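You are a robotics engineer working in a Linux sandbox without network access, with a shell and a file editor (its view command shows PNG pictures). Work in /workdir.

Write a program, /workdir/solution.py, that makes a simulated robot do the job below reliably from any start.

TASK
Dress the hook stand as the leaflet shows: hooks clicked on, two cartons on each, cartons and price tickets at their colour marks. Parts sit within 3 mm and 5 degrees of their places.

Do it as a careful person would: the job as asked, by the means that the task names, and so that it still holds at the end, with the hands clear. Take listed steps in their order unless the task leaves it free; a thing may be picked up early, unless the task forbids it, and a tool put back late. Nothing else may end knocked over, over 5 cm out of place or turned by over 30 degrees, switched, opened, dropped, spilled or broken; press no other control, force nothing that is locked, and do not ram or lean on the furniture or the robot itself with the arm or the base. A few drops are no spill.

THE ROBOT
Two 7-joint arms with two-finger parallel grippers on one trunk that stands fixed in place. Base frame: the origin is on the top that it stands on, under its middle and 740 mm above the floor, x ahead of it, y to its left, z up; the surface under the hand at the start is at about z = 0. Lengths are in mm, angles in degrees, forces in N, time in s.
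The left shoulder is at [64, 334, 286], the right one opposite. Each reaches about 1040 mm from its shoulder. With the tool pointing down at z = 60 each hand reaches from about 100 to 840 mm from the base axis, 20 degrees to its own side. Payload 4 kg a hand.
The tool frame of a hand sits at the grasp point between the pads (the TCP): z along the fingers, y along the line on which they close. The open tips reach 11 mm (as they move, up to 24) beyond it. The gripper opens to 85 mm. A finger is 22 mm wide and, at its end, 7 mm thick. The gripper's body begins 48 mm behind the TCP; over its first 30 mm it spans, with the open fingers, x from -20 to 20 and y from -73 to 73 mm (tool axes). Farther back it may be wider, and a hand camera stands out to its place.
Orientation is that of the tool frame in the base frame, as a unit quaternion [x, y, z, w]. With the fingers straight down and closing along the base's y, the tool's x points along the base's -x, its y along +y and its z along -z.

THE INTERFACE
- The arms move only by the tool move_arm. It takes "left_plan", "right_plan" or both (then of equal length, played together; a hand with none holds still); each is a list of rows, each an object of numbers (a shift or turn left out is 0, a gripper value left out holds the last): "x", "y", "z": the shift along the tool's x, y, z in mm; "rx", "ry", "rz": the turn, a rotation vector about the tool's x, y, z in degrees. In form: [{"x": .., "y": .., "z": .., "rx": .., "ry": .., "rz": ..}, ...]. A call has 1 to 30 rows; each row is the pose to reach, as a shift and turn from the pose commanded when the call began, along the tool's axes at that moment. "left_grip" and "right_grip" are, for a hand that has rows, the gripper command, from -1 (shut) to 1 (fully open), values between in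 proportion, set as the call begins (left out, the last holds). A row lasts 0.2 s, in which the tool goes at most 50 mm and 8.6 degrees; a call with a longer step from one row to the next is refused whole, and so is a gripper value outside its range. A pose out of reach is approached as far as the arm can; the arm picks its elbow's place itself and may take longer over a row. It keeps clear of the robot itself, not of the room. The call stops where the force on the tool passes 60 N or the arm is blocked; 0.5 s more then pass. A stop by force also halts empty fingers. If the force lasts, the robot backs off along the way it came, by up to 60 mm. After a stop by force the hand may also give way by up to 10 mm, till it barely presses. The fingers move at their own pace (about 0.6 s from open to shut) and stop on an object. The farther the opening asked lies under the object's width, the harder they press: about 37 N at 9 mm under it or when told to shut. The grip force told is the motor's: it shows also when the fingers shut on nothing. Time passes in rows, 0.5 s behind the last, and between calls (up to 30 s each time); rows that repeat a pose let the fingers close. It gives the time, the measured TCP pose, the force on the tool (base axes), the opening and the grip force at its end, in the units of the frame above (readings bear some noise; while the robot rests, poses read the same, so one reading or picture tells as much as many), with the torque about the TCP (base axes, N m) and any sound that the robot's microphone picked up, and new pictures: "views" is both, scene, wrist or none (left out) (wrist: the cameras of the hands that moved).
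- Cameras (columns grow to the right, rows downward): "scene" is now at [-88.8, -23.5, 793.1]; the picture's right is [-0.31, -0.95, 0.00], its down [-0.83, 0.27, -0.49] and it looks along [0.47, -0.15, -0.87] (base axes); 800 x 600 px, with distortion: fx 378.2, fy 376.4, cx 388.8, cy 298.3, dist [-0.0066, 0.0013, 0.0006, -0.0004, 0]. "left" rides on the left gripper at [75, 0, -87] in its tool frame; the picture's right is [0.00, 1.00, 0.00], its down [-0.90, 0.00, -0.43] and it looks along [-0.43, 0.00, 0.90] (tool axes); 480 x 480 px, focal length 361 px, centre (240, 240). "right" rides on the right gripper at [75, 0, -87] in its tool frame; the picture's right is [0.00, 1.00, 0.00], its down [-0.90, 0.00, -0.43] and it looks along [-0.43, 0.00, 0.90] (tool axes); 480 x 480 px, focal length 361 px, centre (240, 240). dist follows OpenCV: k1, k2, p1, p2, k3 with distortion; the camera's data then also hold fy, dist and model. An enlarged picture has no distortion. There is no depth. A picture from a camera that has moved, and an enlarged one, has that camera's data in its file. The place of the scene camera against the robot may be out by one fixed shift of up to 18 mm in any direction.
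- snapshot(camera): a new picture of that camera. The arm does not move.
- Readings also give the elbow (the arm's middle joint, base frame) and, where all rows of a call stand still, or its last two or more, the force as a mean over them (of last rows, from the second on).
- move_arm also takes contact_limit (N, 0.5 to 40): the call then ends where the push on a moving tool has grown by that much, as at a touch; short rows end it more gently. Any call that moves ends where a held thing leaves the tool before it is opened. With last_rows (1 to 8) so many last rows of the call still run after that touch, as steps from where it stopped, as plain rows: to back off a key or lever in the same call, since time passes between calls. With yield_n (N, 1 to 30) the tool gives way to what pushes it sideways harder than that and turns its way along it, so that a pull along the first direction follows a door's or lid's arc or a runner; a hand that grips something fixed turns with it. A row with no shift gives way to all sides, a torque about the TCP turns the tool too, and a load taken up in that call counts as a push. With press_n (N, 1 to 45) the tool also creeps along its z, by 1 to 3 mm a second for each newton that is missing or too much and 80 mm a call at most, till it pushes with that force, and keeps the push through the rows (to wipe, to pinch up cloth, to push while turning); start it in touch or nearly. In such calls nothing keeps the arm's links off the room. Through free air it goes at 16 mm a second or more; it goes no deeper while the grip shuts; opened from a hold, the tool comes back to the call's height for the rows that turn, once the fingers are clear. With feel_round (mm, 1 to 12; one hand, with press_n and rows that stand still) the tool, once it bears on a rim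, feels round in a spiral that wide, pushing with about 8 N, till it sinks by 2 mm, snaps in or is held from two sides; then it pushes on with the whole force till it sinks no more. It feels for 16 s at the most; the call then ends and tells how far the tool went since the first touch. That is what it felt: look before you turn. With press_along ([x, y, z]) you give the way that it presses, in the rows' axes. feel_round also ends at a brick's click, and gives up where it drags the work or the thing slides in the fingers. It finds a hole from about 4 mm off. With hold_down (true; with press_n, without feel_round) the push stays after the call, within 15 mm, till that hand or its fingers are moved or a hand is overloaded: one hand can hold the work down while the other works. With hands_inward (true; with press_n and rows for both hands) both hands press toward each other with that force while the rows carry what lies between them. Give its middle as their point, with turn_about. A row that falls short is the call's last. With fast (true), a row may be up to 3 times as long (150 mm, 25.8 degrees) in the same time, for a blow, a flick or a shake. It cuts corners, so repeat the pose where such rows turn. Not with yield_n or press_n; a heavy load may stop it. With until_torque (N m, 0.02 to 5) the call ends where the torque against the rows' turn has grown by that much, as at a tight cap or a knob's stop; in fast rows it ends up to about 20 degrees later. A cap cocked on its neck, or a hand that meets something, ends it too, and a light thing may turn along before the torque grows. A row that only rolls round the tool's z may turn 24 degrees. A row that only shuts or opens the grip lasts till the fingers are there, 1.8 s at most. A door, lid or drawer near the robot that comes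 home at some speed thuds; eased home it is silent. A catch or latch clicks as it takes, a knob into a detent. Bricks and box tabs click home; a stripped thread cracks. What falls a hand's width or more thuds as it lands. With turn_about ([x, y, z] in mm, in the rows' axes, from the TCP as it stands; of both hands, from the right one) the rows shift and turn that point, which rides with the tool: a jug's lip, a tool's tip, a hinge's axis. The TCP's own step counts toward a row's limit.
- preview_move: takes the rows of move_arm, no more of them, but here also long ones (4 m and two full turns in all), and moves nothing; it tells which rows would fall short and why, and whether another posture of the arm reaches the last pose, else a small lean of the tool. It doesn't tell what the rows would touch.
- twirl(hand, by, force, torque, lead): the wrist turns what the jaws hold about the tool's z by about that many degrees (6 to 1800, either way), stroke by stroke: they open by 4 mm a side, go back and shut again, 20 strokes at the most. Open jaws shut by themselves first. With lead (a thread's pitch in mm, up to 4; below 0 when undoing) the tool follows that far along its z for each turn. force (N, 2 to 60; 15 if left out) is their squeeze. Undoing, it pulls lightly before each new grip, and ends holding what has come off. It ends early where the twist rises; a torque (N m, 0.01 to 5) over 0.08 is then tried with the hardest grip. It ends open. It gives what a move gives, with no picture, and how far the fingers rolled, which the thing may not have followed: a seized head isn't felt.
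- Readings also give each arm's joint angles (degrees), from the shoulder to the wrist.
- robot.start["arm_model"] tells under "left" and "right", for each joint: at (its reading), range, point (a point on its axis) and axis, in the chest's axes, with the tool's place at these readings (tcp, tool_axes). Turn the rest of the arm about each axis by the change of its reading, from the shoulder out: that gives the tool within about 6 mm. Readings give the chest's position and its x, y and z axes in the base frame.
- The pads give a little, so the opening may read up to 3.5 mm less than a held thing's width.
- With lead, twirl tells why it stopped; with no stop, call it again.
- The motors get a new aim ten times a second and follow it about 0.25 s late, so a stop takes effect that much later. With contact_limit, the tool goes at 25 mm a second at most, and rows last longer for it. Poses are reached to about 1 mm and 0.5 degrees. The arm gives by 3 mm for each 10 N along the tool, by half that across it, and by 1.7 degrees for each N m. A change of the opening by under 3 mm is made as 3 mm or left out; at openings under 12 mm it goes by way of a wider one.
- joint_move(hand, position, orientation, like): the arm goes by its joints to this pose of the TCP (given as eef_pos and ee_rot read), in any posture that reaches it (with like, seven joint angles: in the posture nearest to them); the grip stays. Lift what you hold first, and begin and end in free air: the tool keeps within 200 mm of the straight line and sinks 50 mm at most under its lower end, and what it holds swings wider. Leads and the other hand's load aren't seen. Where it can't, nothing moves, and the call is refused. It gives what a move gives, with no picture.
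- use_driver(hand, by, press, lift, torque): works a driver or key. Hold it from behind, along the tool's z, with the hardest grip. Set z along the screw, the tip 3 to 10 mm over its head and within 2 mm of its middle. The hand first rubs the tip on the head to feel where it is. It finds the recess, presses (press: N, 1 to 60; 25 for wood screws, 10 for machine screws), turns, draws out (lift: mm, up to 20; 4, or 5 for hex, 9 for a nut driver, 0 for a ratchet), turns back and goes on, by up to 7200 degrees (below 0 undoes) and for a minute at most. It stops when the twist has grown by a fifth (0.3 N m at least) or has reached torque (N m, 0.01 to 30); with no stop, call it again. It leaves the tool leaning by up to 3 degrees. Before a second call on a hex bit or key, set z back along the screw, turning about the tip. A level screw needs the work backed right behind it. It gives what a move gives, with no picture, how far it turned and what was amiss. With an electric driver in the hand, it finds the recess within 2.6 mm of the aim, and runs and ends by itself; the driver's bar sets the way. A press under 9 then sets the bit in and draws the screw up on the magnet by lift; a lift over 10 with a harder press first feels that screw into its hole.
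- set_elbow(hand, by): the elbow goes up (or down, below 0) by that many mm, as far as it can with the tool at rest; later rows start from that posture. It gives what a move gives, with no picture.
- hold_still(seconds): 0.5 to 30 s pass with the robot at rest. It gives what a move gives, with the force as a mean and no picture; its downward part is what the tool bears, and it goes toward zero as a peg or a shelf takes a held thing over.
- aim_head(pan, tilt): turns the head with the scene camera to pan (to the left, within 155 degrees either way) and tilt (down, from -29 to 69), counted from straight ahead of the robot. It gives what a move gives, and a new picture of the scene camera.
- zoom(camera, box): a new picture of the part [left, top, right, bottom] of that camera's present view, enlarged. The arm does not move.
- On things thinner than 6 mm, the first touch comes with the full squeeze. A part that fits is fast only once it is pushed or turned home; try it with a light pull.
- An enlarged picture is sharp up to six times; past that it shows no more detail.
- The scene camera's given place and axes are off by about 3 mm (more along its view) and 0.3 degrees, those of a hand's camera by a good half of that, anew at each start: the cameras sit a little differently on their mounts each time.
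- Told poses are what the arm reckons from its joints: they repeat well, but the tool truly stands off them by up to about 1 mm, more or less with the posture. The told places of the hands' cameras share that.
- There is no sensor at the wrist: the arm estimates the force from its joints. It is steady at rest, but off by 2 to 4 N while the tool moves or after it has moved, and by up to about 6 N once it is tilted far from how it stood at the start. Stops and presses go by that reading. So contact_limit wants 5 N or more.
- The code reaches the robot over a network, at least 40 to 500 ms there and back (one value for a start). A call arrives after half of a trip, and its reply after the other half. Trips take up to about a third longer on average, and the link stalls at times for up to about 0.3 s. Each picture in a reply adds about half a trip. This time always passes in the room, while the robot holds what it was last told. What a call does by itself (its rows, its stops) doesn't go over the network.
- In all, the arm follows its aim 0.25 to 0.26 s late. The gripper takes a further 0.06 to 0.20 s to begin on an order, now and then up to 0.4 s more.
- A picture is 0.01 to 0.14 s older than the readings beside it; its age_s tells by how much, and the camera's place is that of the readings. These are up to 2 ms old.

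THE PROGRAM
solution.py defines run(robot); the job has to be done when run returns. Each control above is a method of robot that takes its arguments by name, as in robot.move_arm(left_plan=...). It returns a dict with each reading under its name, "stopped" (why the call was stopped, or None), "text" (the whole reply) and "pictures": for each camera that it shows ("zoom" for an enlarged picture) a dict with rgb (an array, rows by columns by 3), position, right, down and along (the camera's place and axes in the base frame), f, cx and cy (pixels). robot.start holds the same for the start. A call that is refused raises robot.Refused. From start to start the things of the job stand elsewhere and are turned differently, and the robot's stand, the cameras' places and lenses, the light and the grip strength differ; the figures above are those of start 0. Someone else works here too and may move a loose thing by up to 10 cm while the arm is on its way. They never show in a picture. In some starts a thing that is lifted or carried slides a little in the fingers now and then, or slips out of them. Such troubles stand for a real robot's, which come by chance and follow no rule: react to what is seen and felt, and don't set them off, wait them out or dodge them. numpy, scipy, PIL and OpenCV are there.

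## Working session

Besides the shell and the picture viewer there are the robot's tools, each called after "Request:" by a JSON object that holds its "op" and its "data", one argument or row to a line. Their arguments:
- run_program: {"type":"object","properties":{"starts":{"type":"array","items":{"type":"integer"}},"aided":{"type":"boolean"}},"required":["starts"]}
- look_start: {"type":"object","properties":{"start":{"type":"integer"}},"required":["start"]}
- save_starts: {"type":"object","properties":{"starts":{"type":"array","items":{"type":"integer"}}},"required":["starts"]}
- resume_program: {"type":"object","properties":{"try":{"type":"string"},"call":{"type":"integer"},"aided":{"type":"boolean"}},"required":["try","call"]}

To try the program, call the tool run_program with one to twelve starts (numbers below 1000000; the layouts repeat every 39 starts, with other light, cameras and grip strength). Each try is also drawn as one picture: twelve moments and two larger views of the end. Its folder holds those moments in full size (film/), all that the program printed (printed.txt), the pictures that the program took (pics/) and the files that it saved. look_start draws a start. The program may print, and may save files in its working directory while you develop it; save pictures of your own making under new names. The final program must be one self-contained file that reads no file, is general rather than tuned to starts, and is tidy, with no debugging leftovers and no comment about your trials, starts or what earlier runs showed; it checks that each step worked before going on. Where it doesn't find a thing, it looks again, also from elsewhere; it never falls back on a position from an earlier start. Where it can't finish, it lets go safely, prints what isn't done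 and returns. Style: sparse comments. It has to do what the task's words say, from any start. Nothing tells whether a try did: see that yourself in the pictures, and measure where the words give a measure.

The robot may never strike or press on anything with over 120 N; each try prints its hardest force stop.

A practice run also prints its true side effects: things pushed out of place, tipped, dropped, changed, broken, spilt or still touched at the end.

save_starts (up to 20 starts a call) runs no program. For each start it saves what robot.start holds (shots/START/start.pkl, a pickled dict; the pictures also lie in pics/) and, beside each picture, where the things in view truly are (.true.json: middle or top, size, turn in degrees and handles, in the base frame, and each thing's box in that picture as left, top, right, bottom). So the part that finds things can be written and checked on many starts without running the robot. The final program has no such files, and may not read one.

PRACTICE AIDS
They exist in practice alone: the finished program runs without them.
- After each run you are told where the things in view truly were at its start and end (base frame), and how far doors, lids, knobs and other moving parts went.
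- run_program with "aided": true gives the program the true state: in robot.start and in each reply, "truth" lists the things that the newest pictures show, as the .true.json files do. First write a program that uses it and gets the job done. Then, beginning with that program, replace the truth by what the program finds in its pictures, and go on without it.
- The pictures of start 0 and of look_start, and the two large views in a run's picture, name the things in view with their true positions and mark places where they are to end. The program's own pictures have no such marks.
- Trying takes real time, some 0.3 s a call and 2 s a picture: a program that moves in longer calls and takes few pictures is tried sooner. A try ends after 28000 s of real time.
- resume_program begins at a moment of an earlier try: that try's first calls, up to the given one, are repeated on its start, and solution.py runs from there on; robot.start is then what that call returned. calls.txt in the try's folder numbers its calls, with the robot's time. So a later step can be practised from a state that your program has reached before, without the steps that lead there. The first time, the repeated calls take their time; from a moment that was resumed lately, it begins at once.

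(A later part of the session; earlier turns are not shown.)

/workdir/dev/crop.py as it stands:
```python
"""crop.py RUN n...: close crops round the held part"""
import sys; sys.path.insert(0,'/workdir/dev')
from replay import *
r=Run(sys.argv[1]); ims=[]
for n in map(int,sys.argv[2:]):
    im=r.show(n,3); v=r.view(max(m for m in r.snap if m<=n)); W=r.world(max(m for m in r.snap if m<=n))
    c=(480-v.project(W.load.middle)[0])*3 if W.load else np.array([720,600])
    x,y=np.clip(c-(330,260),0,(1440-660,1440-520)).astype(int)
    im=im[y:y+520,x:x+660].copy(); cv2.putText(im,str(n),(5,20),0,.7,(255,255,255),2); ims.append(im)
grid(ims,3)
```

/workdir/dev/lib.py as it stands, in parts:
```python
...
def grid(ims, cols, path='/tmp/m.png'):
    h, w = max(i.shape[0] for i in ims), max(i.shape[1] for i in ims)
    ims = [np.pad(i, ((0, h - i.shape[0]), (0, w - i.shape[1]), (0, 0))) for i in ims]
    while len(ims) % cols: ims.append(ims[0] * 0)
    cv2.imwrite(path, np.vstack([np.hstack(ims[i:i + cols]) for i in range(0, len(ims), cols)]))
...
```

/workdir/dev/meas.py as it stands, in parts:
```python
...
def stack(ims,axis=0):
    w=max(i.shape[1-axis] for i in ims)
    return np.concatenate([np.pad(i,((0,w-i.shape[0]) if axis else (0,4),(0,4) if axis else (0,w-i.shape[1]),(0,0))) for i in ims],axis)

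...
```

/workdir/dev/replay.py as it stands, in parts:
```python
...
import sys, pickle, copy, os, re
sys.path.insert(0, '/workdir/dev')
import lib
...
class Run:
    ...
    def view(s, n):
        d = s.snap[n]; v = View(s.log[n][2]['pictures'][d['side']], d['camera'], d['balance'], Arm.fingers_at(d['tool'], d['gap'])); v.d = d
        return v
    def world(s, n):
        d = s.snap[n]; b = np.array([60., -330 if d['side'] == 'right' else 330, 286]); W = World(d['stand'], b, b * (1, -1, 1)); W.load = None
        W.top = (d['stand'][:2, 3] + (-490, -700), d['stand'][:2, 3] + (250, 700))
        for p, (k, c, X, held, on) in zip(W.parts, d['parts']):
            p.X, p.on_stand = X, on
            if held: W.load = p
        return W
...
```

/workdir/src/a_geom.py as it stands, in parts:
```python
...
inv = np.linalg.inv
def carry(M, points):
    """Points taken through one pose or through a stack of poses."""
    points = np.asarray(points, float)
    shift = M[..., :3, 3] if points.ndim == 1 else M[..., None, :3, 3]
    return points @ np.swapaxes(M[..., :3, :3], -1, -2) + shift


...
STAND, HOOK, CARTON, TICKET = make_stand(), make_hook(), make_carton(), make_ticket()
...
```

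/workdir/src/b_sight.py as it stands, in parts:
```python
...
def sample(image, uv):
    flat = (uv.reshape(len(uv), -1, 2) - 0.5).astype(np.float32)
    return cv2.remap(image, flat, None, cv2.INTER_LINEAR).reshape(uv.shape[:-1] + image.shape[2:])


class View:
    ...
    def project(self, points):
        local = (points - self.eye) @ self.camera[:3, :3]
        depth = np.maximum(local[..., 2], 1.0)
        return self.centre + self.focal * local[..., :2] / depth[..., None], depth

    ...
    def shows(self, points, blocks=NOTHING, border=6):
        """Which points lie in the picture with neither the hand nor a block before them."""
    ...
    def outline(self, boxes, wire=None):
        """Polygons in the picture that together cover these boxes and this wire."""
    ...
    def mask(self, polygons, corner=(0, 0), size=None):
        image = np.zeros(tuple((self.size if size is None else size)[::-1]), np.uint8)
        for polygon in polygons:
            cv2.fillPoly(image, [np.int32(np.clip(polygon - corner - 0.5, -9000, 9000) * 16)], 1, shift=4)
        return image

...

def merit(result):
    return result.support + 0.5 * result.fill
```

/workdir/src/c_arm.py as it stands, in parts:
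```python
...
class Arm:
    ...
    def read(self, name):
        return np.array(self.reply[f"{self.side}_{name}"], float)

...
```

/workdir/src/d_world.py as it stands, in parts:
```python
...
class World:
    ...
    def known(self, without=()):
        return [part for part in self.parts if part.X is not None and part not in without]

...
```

```bash
cd /workdir && sed -n 169,212p runs/014_start0/trace.txt | cut -c1-200
```

```text
[118  275.4] ===== front red carton
[118  275.4] take red [293.7, 144.9, -0.1, 130.0, -0.1, 0.3] worth 24.0 lean [0.0, 20.0, 180.0] 76 2 None
[119  279.9] travel 1 [290.7, 147.0, 132.3, 129.9, 20.0, -179.6] [1.5 0.2] [ 60.  51. -28.  70.  36.  80.  37.] sag 86
[120  281.6]   part [294.4, 145.0, -0.3, 129.3, 0.1, 0.0] [  0.99 135.     0.94] 1.0
[122  286.2]   gap 53.2 14.4 [0.7 0.3]
[124  288.9]   load [0.6, -1.1, 0.1, -0.0, 0.1, -0.0] [  0.92 120.     0.92] 1
[125  293.6] travel 1 [358.3, -429.1, 264.6, -0.1, 20.0, -179.9] [3.5 0.3] [11. 20. 34. 97. -3. 85. 24.] sag 56
[125  293.6]   load [0.8, -0.8, 0.6, 0.0, 0.4, -0.5] [  0.88 111.     0.91] 1
[125  293.6] stand [254.6, -301.5, 0.3, 0.0, 0.0, -0.0] [  0.97 112.     1.  ] 0 40.0
[126  295.5]   load [-0.8, 0.8, -0.6, 0.0, -0.4, 0.5] [ 0.75 85.    0.93] 78
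[126  295.5] stand [254.9, -301.4, 0.1, 0.0, -0.0, -0.0] [ 0.9 89.   1. ] 0 28.0
[126  295.5]   line up [-1.1, 1.8, -0.6, -0.1, -0.2, 0.5] 2.3
[127  299.4]   load [0.2, -0.0, 0.3, -0.0, -0.1, -0.0] [  0.71 101.     0.92] 78
[127  299.4] stand [254.8, -301.2, 0.1, -0.0, -0.0, -0.0] [ 1. 48.  1.] 0 28.0
[127  299.4]   line up [0.4, 0.4, 0.3, 0.0, -0.2, 0.1] 0.6
[130  305.2] stand [254.7, -301.3, 0.0, 0.0, -0.0, 0.0] [  0.85 110.     0.96] 0 31.0
[130  305.2]   examine front red carton [-0.7, -0.8, -2.0, -0.5, 2.4, 0.1] [ 0.86 86.    0.84] 7
[130  305.2]   off [ 1.2 -0.9 -2.1] 2.4
[130  305.2] ===== front green carton
[130  305.2] take green [436.9, -5.0, -0.1, 47.4, -0.2, -0.3] worth 23.5 lean [0.0, 20.0, 180.0] 76 2 None
[131  308.7] travel 1 [438.0, -2.1, 131.8, 47.1, 19.9, 179.7] [1.1 0.2] [48. 50. 12. 66. -6. 85. 10.] sag 25
[131  308.7]   part [436.6, -4.7, -0.8, 48.3, -0.1, -0.1] [  1.   134.     0.82] 1.1
[133  313.4]   gap 53.2 14.6 [1.4 0.4]
[135  316.1]   load [0.0, -1.0, -0.7, 0.1, 0.6, 0.2] [  0.91 115.     0.79] 1
[136  318.9] travel 1 [358.4, -342.6, 268.0, -0.3, 19.4, 179.7] [0.9 0.1] [22. 17. 31. 99. -5. 85. 10.] sag 44
[136  318.9]   load [0.1, -0.0, 0.1, 0.0, 0.0, -0.0] [  0.95 110.     0.78] 1
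[136  318.9] stand [254.9, -301.4, 0.1, 0.0, -0.0, -0.0] [  0.97 172.     1.  ] 0 55.0
[137  320.9]   load [0.1, 0.1, -0.1, 0.1, -0.2, 0.0] [ 0.88 85.    0.8 ] 1
[137  320.9] stand [254.9, -301.5, 0.0, 0.0, -0.0, -0.0] [ 0.68 82.    1.  ] 0 42.0
[137  320.9]   line up [0.3, 0.6, -0.7, 0.0, -0.2, -0.1] 1.1
[138  323.7]   load [-4.1, -0.0, -4.9, 0.0, 4.7, -0.1] [ 0.76 84.    0.8 ] 78
[138  323.7] trouble the part has slid
[142  330.9] travel 1 [357.3, -343.1, 273.4, -0.2, 14.8, 179.6] [0.5 0.3] [ 24.  13.  31. 102.  -4.  82.   9.] sag 35
[142  330.9]   load [3.7, -0.0, 5.3, 0.0, -4.6, 0.0] [  0.93 111.     0.78] 4
[142  330.9] stand [255.0, -301.2, 0.0, 0.0, -0.0, 0.0] [  0.95 175.     0.99] 0 56.0
[143  333.0]   load [0.1, 0.1, -0.1, 0.1, -0.3, 0.0] [ 0.82 85.    0.81] 78
[143  333.0] stand [254.9, -301.3, 0.1, 0.0, 0.0, 0.0] [ 0.64 80.    1.  ] 0 42.0
[143  333.0]   line up [0.1, 0.1, -0.6, 0.0, -0.7, 0.4] 1.4
[144  336.6]   load [-0.2, -0.0, -0.1, -0.1, 0.1, 0.0] [  0.81 101.     0.77] 78
[144  336.6] stand [254.8, -301.2, 0.2, 0.0, -0.0, -0.0] [ 1. 15.  1.] 0 42.0
[144  336.6]   line up [0.5, 0.4, 1.3, -0.1, 0.3, -0.2] 1.8
[147  341.9] stand [254.8, -301.5, 0.3, 0.0, -0.0, -0.0] [ 0.91 78.    0.99] 0 44.0
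[147  341.9]   examine front green carton [0.3, 0.0, -0.4, -0.2, -1.1, 0.1] [ 0.92 95.    0.77] 1
[147  341.9]   off [-0.5 -0.1 -0.4] 1.1
```

```bash
cd /workdir && python3 dev/crop.py 014_start1 234 235 236 252 265 266 2>/dev/null; cp /tmp/m.png /tmp/m1.png; python3 dev/replay.py 014_start1 229 230 241 243 244 247; sed -n 330,340p runs/014_start1/trace.txt | cut -c1-200
```

```text
[205  516.2]   line up [1.2, 0.1, -1.2, -0.1, -9.1, 0.2] 5.2
[206  517.6]   load [-18.4, 0.4, -15.1, -0.2, 56.6, -0.8] [ 0.72 29.    1.  ] 78
[206  517.6] trouble the part has slid
[209  527.0] travel 1 [306.7, -620.0, 187.6, 0.2, -24.9, 179.5] [1.6 0.2] [-56.  13.  14. 124. -41.  42. 101.] sag 14
[209  527.0]   load [-16.1, -0.0, -23.2, 0.1, 16.4, -0.0] [ 0.71 48.    1.  ] 78
[209  527.0] aside there is no room to set the part down
[211  531.6] travel 1 [337.7, -620.3, 221.0, 0.1, -24.9, 179.6] [2.5 0. ] [-51.  11.  14. 118. -36.  45.  89.] sag 11
[212  540.5]   ! stopped in row 5 (right hand): the force on the tool changed by as much as was asked; the commanded pose now lies on the row's line, as far along as t []
[215  545.3] ===== blue ticket
[215  545.3] TROUBLE there is no way to take the part
[216  547.7] ===== yellow ticket
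```

View /tmp/m1.png

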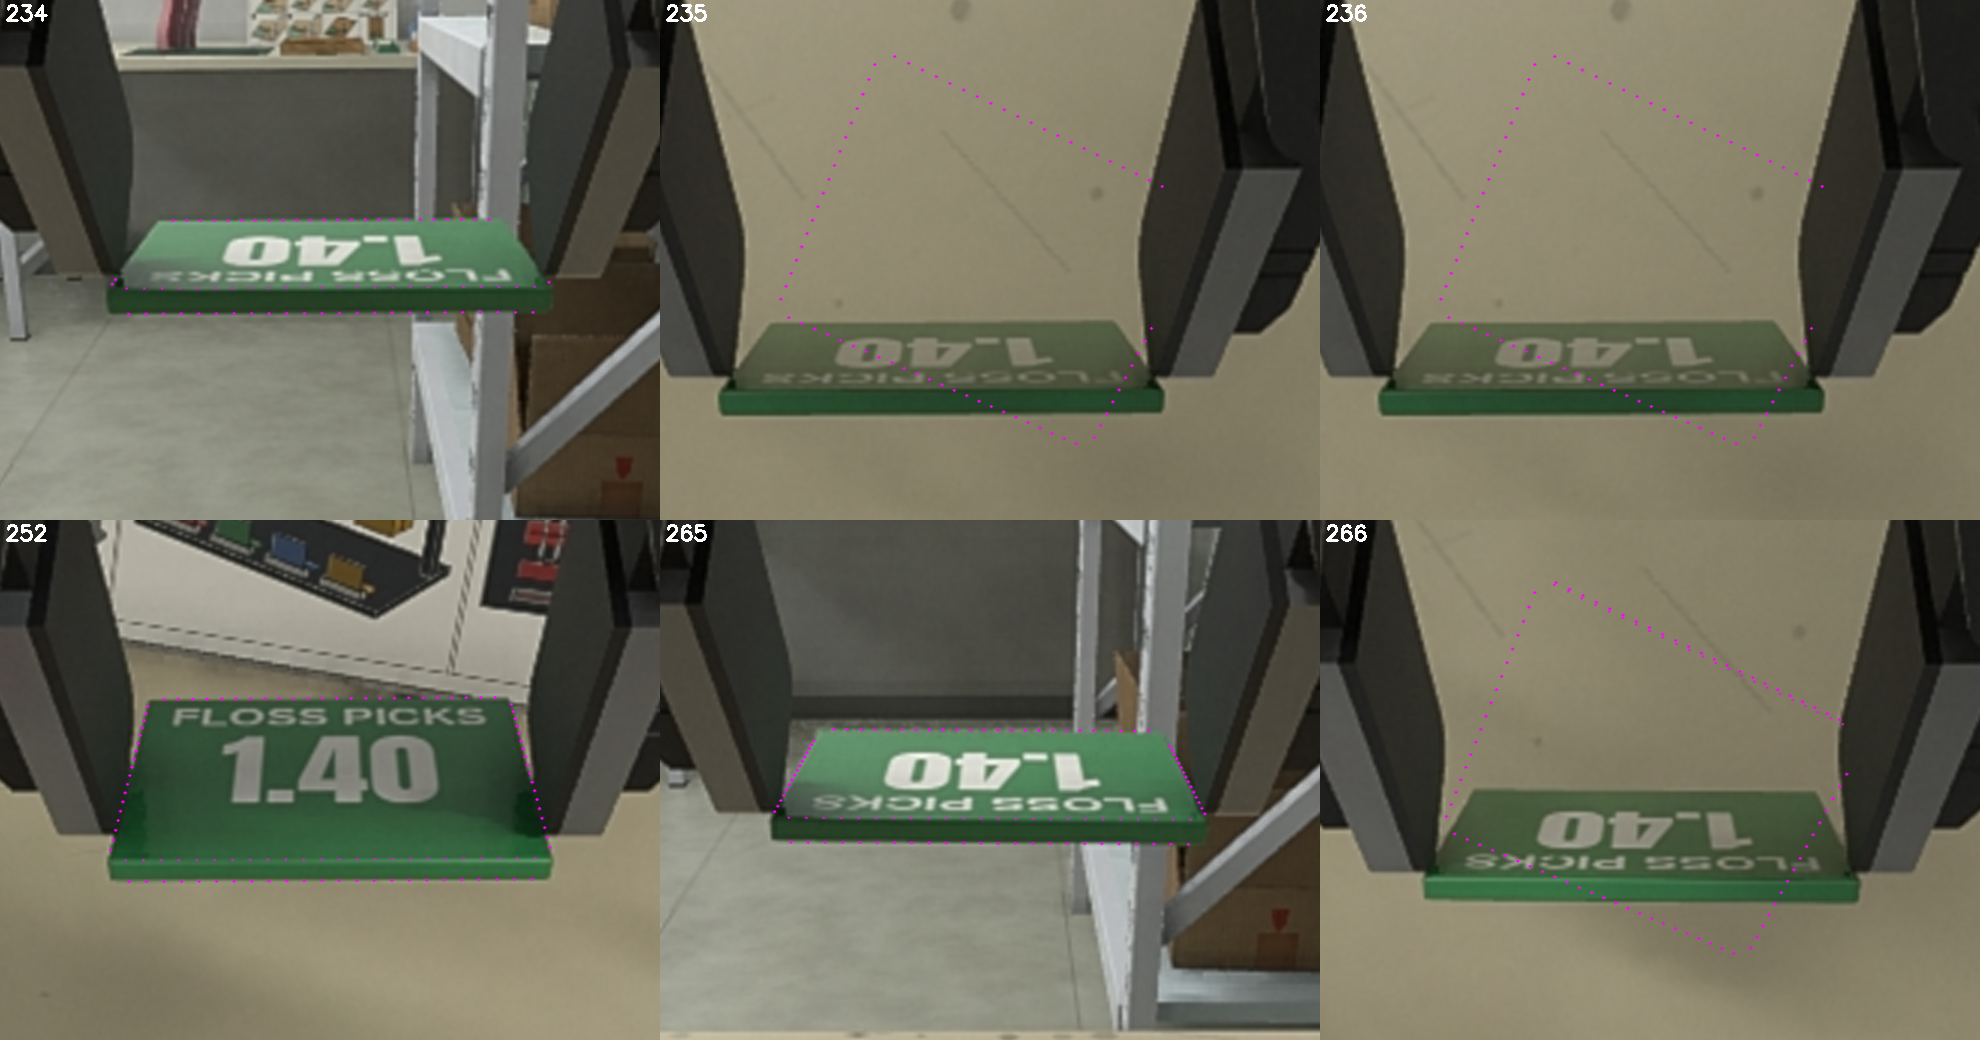

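View /tmp/m.png

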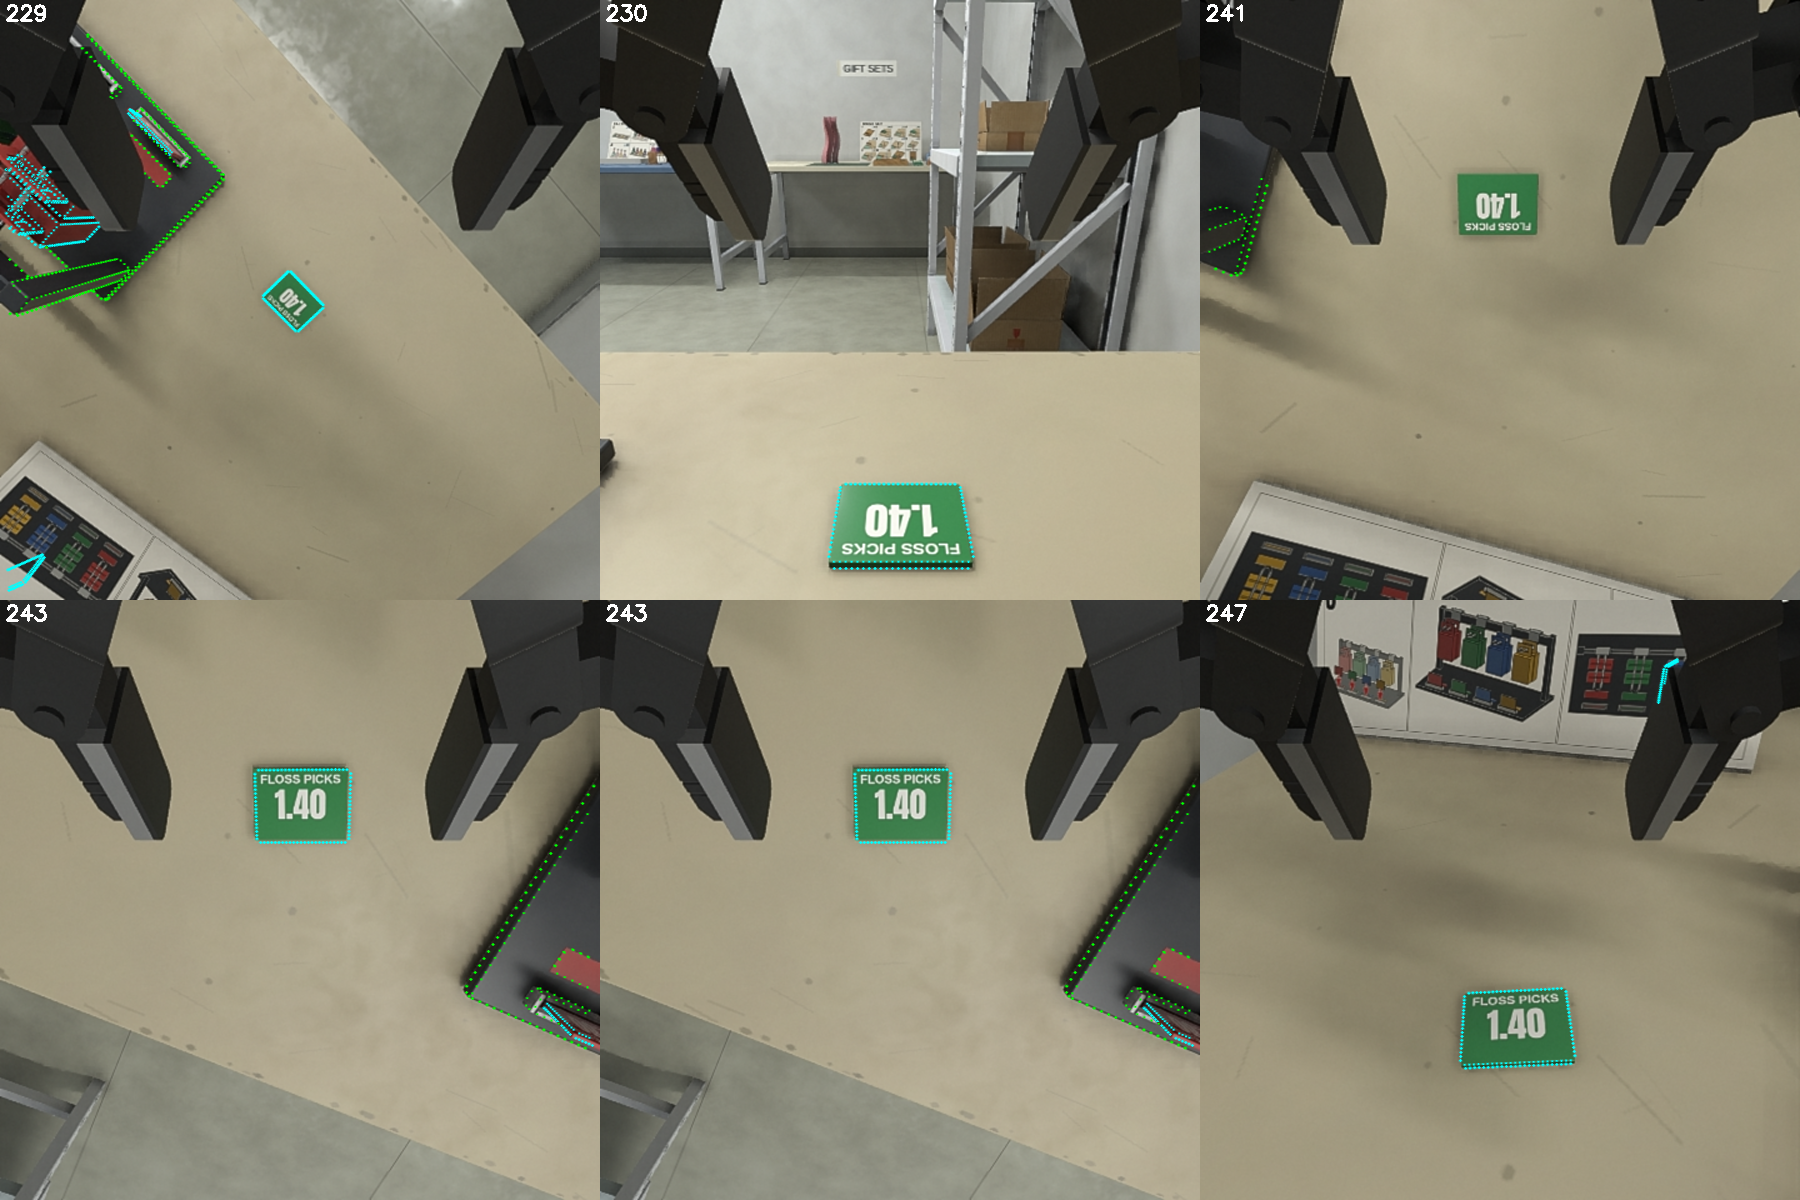

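```bash
cd /workdir && head -24 runs/014_start1/trace.txt | cut -c1-200; grep -n "found\|lost" runs/014_start1/trace.txt | tail -8 | cut -c1-200; head -26 runs/014_start0/trace.txt | cut -c1-200; grep -n "found\|lost" runs/014_start0/trace.txt | tail -8 | cut -c1-200
```

```text
[  2   15.9] travel 1 [388.1, -430.7, 331.8, -65.4, 4.3, 179.9] [0.4 0.1] [-13.   7.   8.  95.  -4.  82. -44.] sag 1
[  3   18.9] travel 1 [465.0, -309.6, 331.3, -0.0, 4.4, -179.9] [1.  0.2] [-2. 17. -6. 82.  1. 85. -4.] sag 16
[  4   22.0] travel 1 [388.6, -189.0, 332.2, 64.7, 4.5, -179.8] [0.9 0.1] [  7.  11. -22.  91.   6.  83.  35.] sag 29
[  4   22.0] calibrate [253.9, -299.4, 0.0, -0.0, -0.0, 0.0] [9.600e-01 1.411e+03 9.800e-01] ['red', 'green', 'blue', 'yellow'] [42. 42. 42. 42.] [42. 42. 42. 42.]
[  4   22.0]   found 168 green [222.8, -37.0, 7.7, 156.5, -0.2, -0.2] [ 0.92 79.    0.77]
[  4   22.0]   found 284 metal [206.8, -558.8, -0.1, 13.5, 4.7, 0.0] [  0.9  278.     0.76]
[  4   22.0]   found 284 metal [287.1, -65.9, -0.1, -4.8, 4.9, -0.3] [  0.78 429.     0.57]
[  4   22.0]   found 284 metal [211.2, -621.8, 0.8, 8.7, 4.8, 0.2] [  0.87 156.     0.84]
[  5   26.6] travel 1 [191.8, 55.8, 407.5, 71.0, -15.5, 179.8] [1.1 0.2] [ 32.   3. -41.  88.   3.  74.  -2.] sag 18
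[  5   26.6]   found 372 red [183.9, 125.9, 0.1, 69.4, -0.2, 0.0] [ 1. 48.  1.]
[  5   26.6]   found 168 red [155.6, -10.0, 8.0, 157.4, -0.0, 0.0] [ 0.88 48.    1.  ]
[  5   26.6]   found 372 green [414.2, -7.2, -0.2, 113.4, 0.1, -0.1] [ 0.98 99.    0.96]
[  5   26.6]   found 372 blue [359.0, 66.7, -0.0, 70.4, 0.1, 0.0] [ 0.98 52.    0.94]
[  5   26.6]   found 372 yellow [310.2, 185.8, -0.1, -0.2, -0.9, -0.1] [ 0.98 53.    0.99]
[  5   26.6]   found 168 yellow [189.4, -22.5, 7.3, 157.1, -0.0, -0.2] [ 0.93 58.    1.  ]
[  5   26.6] hunt [180.  20.  20.] 10
[  6   33.3] travel 1 [264.6, -750.7, 339.9, -21.1, -15.5, -180.0] [1.6 0.1] [-36.  17.  50.  88. -28.  75.  68.] sag 71
[  7   35.3]   found 372 red [442.9, -643.8, -0.3, 110.3, 0.1, -0.2] [  0.99 101.     0.96]
[  7   35.3]   found 372 green [406.9, -868.0, -0.3, 35.8, -0.1, -0.3] [ 0.96 48.    1.  ]
[  7   35.3]   found 372 blue [417.1, -786.0, -0.3, 99.1, 0.1, -0.1] [ 0.95 63.    0.93]
[  7   35.3]   found 372 yellow [238.8, -754.9, -0.1, -0.4, -0.1, -0.0] [ 1.   48.    0.98]
[  7   35.3]   found 284 metal [373.8, -581.7, -0.2, 13.6, 5.3, -0.1] [  0.84 260.     0.36]
[  7   35.3] hunt [ 240. -740.   20.] 15
[  7   35.3] ===== hook at the red mark
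19:[  7   35.3]   found 372 green [406.9, -868.0, -0.3, 35.8, -0.1, -0.3] [ 0.96 48.    1.  ]
20:[  7   35.3]   found 372 blue [417.1, -786.0, -0.3, 99.1, 0.1, -0.1] [ 0.95 63.    0.93]
21:[  7   35.3]   found 372 yellow [238.8, -754.9, -0.1, -0.4, -0.1, -0.0] [ 1.   48.    0.98]
22:[  7   35.3]   found 284 metal [373.8, -581.7, -0.2, 13.6, 5.3, -0.1] [  0.84 260.     0.36]
27:[  8   39.8]   found 168 blue [-64.0, -622.9, 7.8, 71.4, 0.3, -0.3] [ 0.72 54.    0.81]
361:[229  583.2]   found 168 green [369.7, -619.9, 2.0, 179.3, -89.8, -179.4] [ 1.   84.    0.76]
371:[241  616.4]   lost green [340.0, -620.0, 0.0, 25.0, 0.0, 0.0] [ 0.15 48.    1.  ]
373:[242  619.0]   found 168 green [348.4, -614.7, 1.6, 89.9, -90.0, -64.8] [ 1.   84.    0.78]
[  2   16.3] travel 1 [388.2, -421.2, 330.9, -65.2, 4.7, 179.9] [0.8 0.3] [-27.   7.  -9.  95.  -2.  82. -47.] sag 13
[  3   18.9] travel 1 [464.7, -300.3, 331.5, 0.4, 4.2, 179.7] [0.8 0.5] [-14.  18. -26.  82.   8.  86. -11.] sag 48
[  4   21.6] travel 1 [387.4, -180.6, 332.8, 65.1, 4.4, 179.9] [1.8 0. ] [ -8.  14. -44.  90.  12.  84.  28.] sag 62
[  4   21.6] calibrate [255.1, -301.5, 0.0, 0.0, -0.0, -0.0] [9.500e-01 1.397e+03 9.700e-01] ['red', 'green', 'blue', 'yellow'] [42. 42. 42. 42.] [42. 42. 42. 42.]
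[  4   21.6]   found 284 metal [206.2, -530.5, -0.1, -14.5, 4.8, 0.2] [  0.7  269.     0.47]
[  4   21.6]   found 284 metal [372.7, -536.7, 0.5, -0.3, 5.3, 0.3] [  0.83 336.     0.6 ]
[  4   21.6]   found 168 green [232.4, -51.7, 7.4, 158.5, -0.3, 0.0] [  0.95 106.     0.73]
[  4   21.6]   found 284 metal [325.1, -71.3, -0.1, 6.3, 5.0, -0.3] [  0.81 419.     0.63]
[  5   25.9] travel 1 [164.5, 13.3, 410.2, 113.9, -15.5, -180.0] [2.2 0. ] [  2.  -0. -59.  90. -13.  81.  54.] sag 4
[  5   25.9]   found 372 red [293.7, 144.9, -0.1, 130.0, -0.1, 0.3] [ 1.   48.    0.99]
[  5   25.9]   found 168 red [166.3, -26.1, 8.1, 158.7, 0.1, -0.2] [ 0.84 49.    0.85]
[  5   25.9]   found 372 green [436.9, -5.0, -0.1, 47.4, -0.2, -0.3] [ 0.96 78.    0.94]
[  5   25.9]   found 372 blue [355.3, 78.9, -0.0, 110.6, -0.2, 0.1] [  0.88 102.     0.89]
[  5   25.9]   found 168 blue [132.9, -10.5, 8.1, 158.4, 0.0, 0.0] [ 0.9  48.    0.92]
[  5   25.9]   found 372 yellow [312.8, 247.1, -0.1, 137.7, -0.4, 0.0] [  0.85 103.     0.95]
[  5   25.9]   found 168 yellow [199.4, -38.6, 7.7, 159.1, -0.1, -0.3] [ 0.88 67.    1.  ]
[  5   25.9] hunt [180. -20.  20.] 11
[  6   34.0] travel 1 [251.0, -696.8, 404.9, -103.9, -15.3, 179.6] [3.6 0.5] [-65.   6. -13.  84.  14.  81. -53.] sag 15
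[  6   34.0]   found 372 red [433.0, -699.2, -0.2, 57.3, -0.5, -0.2] [  1. 111.   1.]
[  6   34.0]   found 372 green [390.5, -616.4, -0.3, 24.2, -0.9, 0.1] [ 0.98 98.    0.98]
[  6   34.0]   found 372 blue [354.0, -727.7, -0.1, 69.3, 0.4, 0.1] [ 0.83 52.    0.9 ]
[  6   34.0]   found 372 yellow [284.6, -620.8, 0.4, 170.9, 0.2, -0.3] [ 0.94 77.    0.99]
[  6   34.0]   found 284 metal [148.8, -623.8, 0.2, 7.1, 5.4, -0.2] [  0.92 152.     0.95]
[  6   34.0] hunt [ 260. -660.   20.] 16
[  6   34.0] ===== hook at the red mark
[  6   34.0] take metal [325.1, -71.3, -0.1, 6.3, 5.0, -0.3] worth 24.0 lean [0.0, 20.0, 180.0] 52 2 None
14:[  5   25.9]   found 168 blue [132.9, -10.5, 8.1, 158.4, 0.0, 0.0] [ 0.9  48.    0.92]
15:[  5   25.9]   found 372 yellow [312.8, 247.1, -0.1, 137.7, -0.4, 0.0] [  0.85 103.     0.95]
16:[  5   25.9]   found 168 yellow [199.4, -38.6, 7.7, 159.1, -0.1, -0.3] [ 0.88 67.    1.  ]
19:[  6   34.0]   found 372 red [433.0, -699.2, -0.2, 57.3, -0.5, -0.2] [  1. 111.   1.]
20:[  6   34.0]   found 372 green [390.5, -616.4, -0.3, 24.2, -0.9, 0.1] [ 0.98 98.    0.98]
21:[  6   34.0]   found 372 blue [354.0, -727.7, -0.1, 69.3, 0.4, 0.1] [ 0.83 52.    0.9 ]
22:[  6   34.0]   found 372 yellow [284.6, -620.8, 0.4, 170.9, 0.2, -0.3] [ 0.94 77.    0.99]
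23:[  6   34.0]   found 284 metal [148.8, -623.8, 0.2, 7.1, 5.4, -0.2] [  0.92 152.     0.95]
```

```bash
cd /workdir && python3 - <<'EOF'
import re
def sub(path, old, new, count=1):
    s=open(path).read()
    assert s.count(old)>=1, (path, old)
    open(path,'w').write(s.replace(old,new,count))
B,D,F='src/b_sight.py','src/d_world.py','src/f_work.py'
sub(B,'''def merit(result):
    return result.support + 0.5 * result.fill
''','''def merit(result):
    return result.support + 0.5 * min(result.fill, 0.7)


def same_print(old, new, face):
    """Whether the print on this box lies on the same pixels in both views."""
    inside = cv2.erode(old.mask(old.outline([face])), np.ones((13, 13))) > 0
    if inside.sum() < 300:
        return False
    a, b = (np.log(view.rgb.mean(2) + 10) for view in (old, new))
    a, b = (cv2.GaussianBlur(image, (0, 0), 1) - cv2.GaussianBlur(image, (0, 0), 4) for image in (a, b))
    likeness = {shift: np.corrcoef(a[inside], np.roll(b, shift, (0, 1))[inside])[0, 1]
                for shift in itertools.product((0, -1, 1, -3, 3), repeat=2)}
    return max(likeness, key=likeness.get) == (0, 0) and likeness[0, 0] > 0.4


def right_way_up(view, X):
    """A ticket's pose, turned so that its title is at the top and its blank strip at the foot."""
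    spread = []
    for zs in (range(3, 9), range(29, 35)):
        points = carry(X, list(itertools.product([1.5], range(-18, 19), zs)))
        spread.append(np.percentile(sample(view.body_tone, view.project(points)[0]), 40))
    return X
''')
EOF
python3 - <<'EOF'
import sys; sys.path.insert(0,'/workdir/dev')
from replay import *
# look at ticket faces, rectified, from far and near
ims=[]
for run,ns in (('014_start1',(5,229,230,242,243,247)),('014_start0',(5,178,200,224,252,322))):
    r=Run(run)
    for n in ns:
        n=max(m for m in r.snap if m<=n); v,W=r.view(n),r.world(n)
        for p in W.known():
            if p.shape is TICKET and v.shows(carry(p.X,TICKET.hull)).mean()>.9 and np.linalg.norm(p.middle-v.eye)<600:
                s=np.sign(carry(inv(p.X),v.eye)[0])
                P=np.stack(np.meshgrid([1.5*s],np.arange(-25,25,.25)*s,np.arange(38,0,-.25),indexing='ij'),-1)[0].transpose(1,0,2)
                im=sample(v.rgb,v.project(carry(p.X,P.reshape(-1,3)))[0].reshape(152,200,2))[...,::-1].astype(np.uint8).copy()
                cv2.putText(im,f'{n} {np.linalg.norm(p.middle-v.eye):.0f}',(2,148),0,.4,(0,0,0),1); ims.append(im)
grid(ims[:32],8)
EOF
```

```text
(no output)
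```

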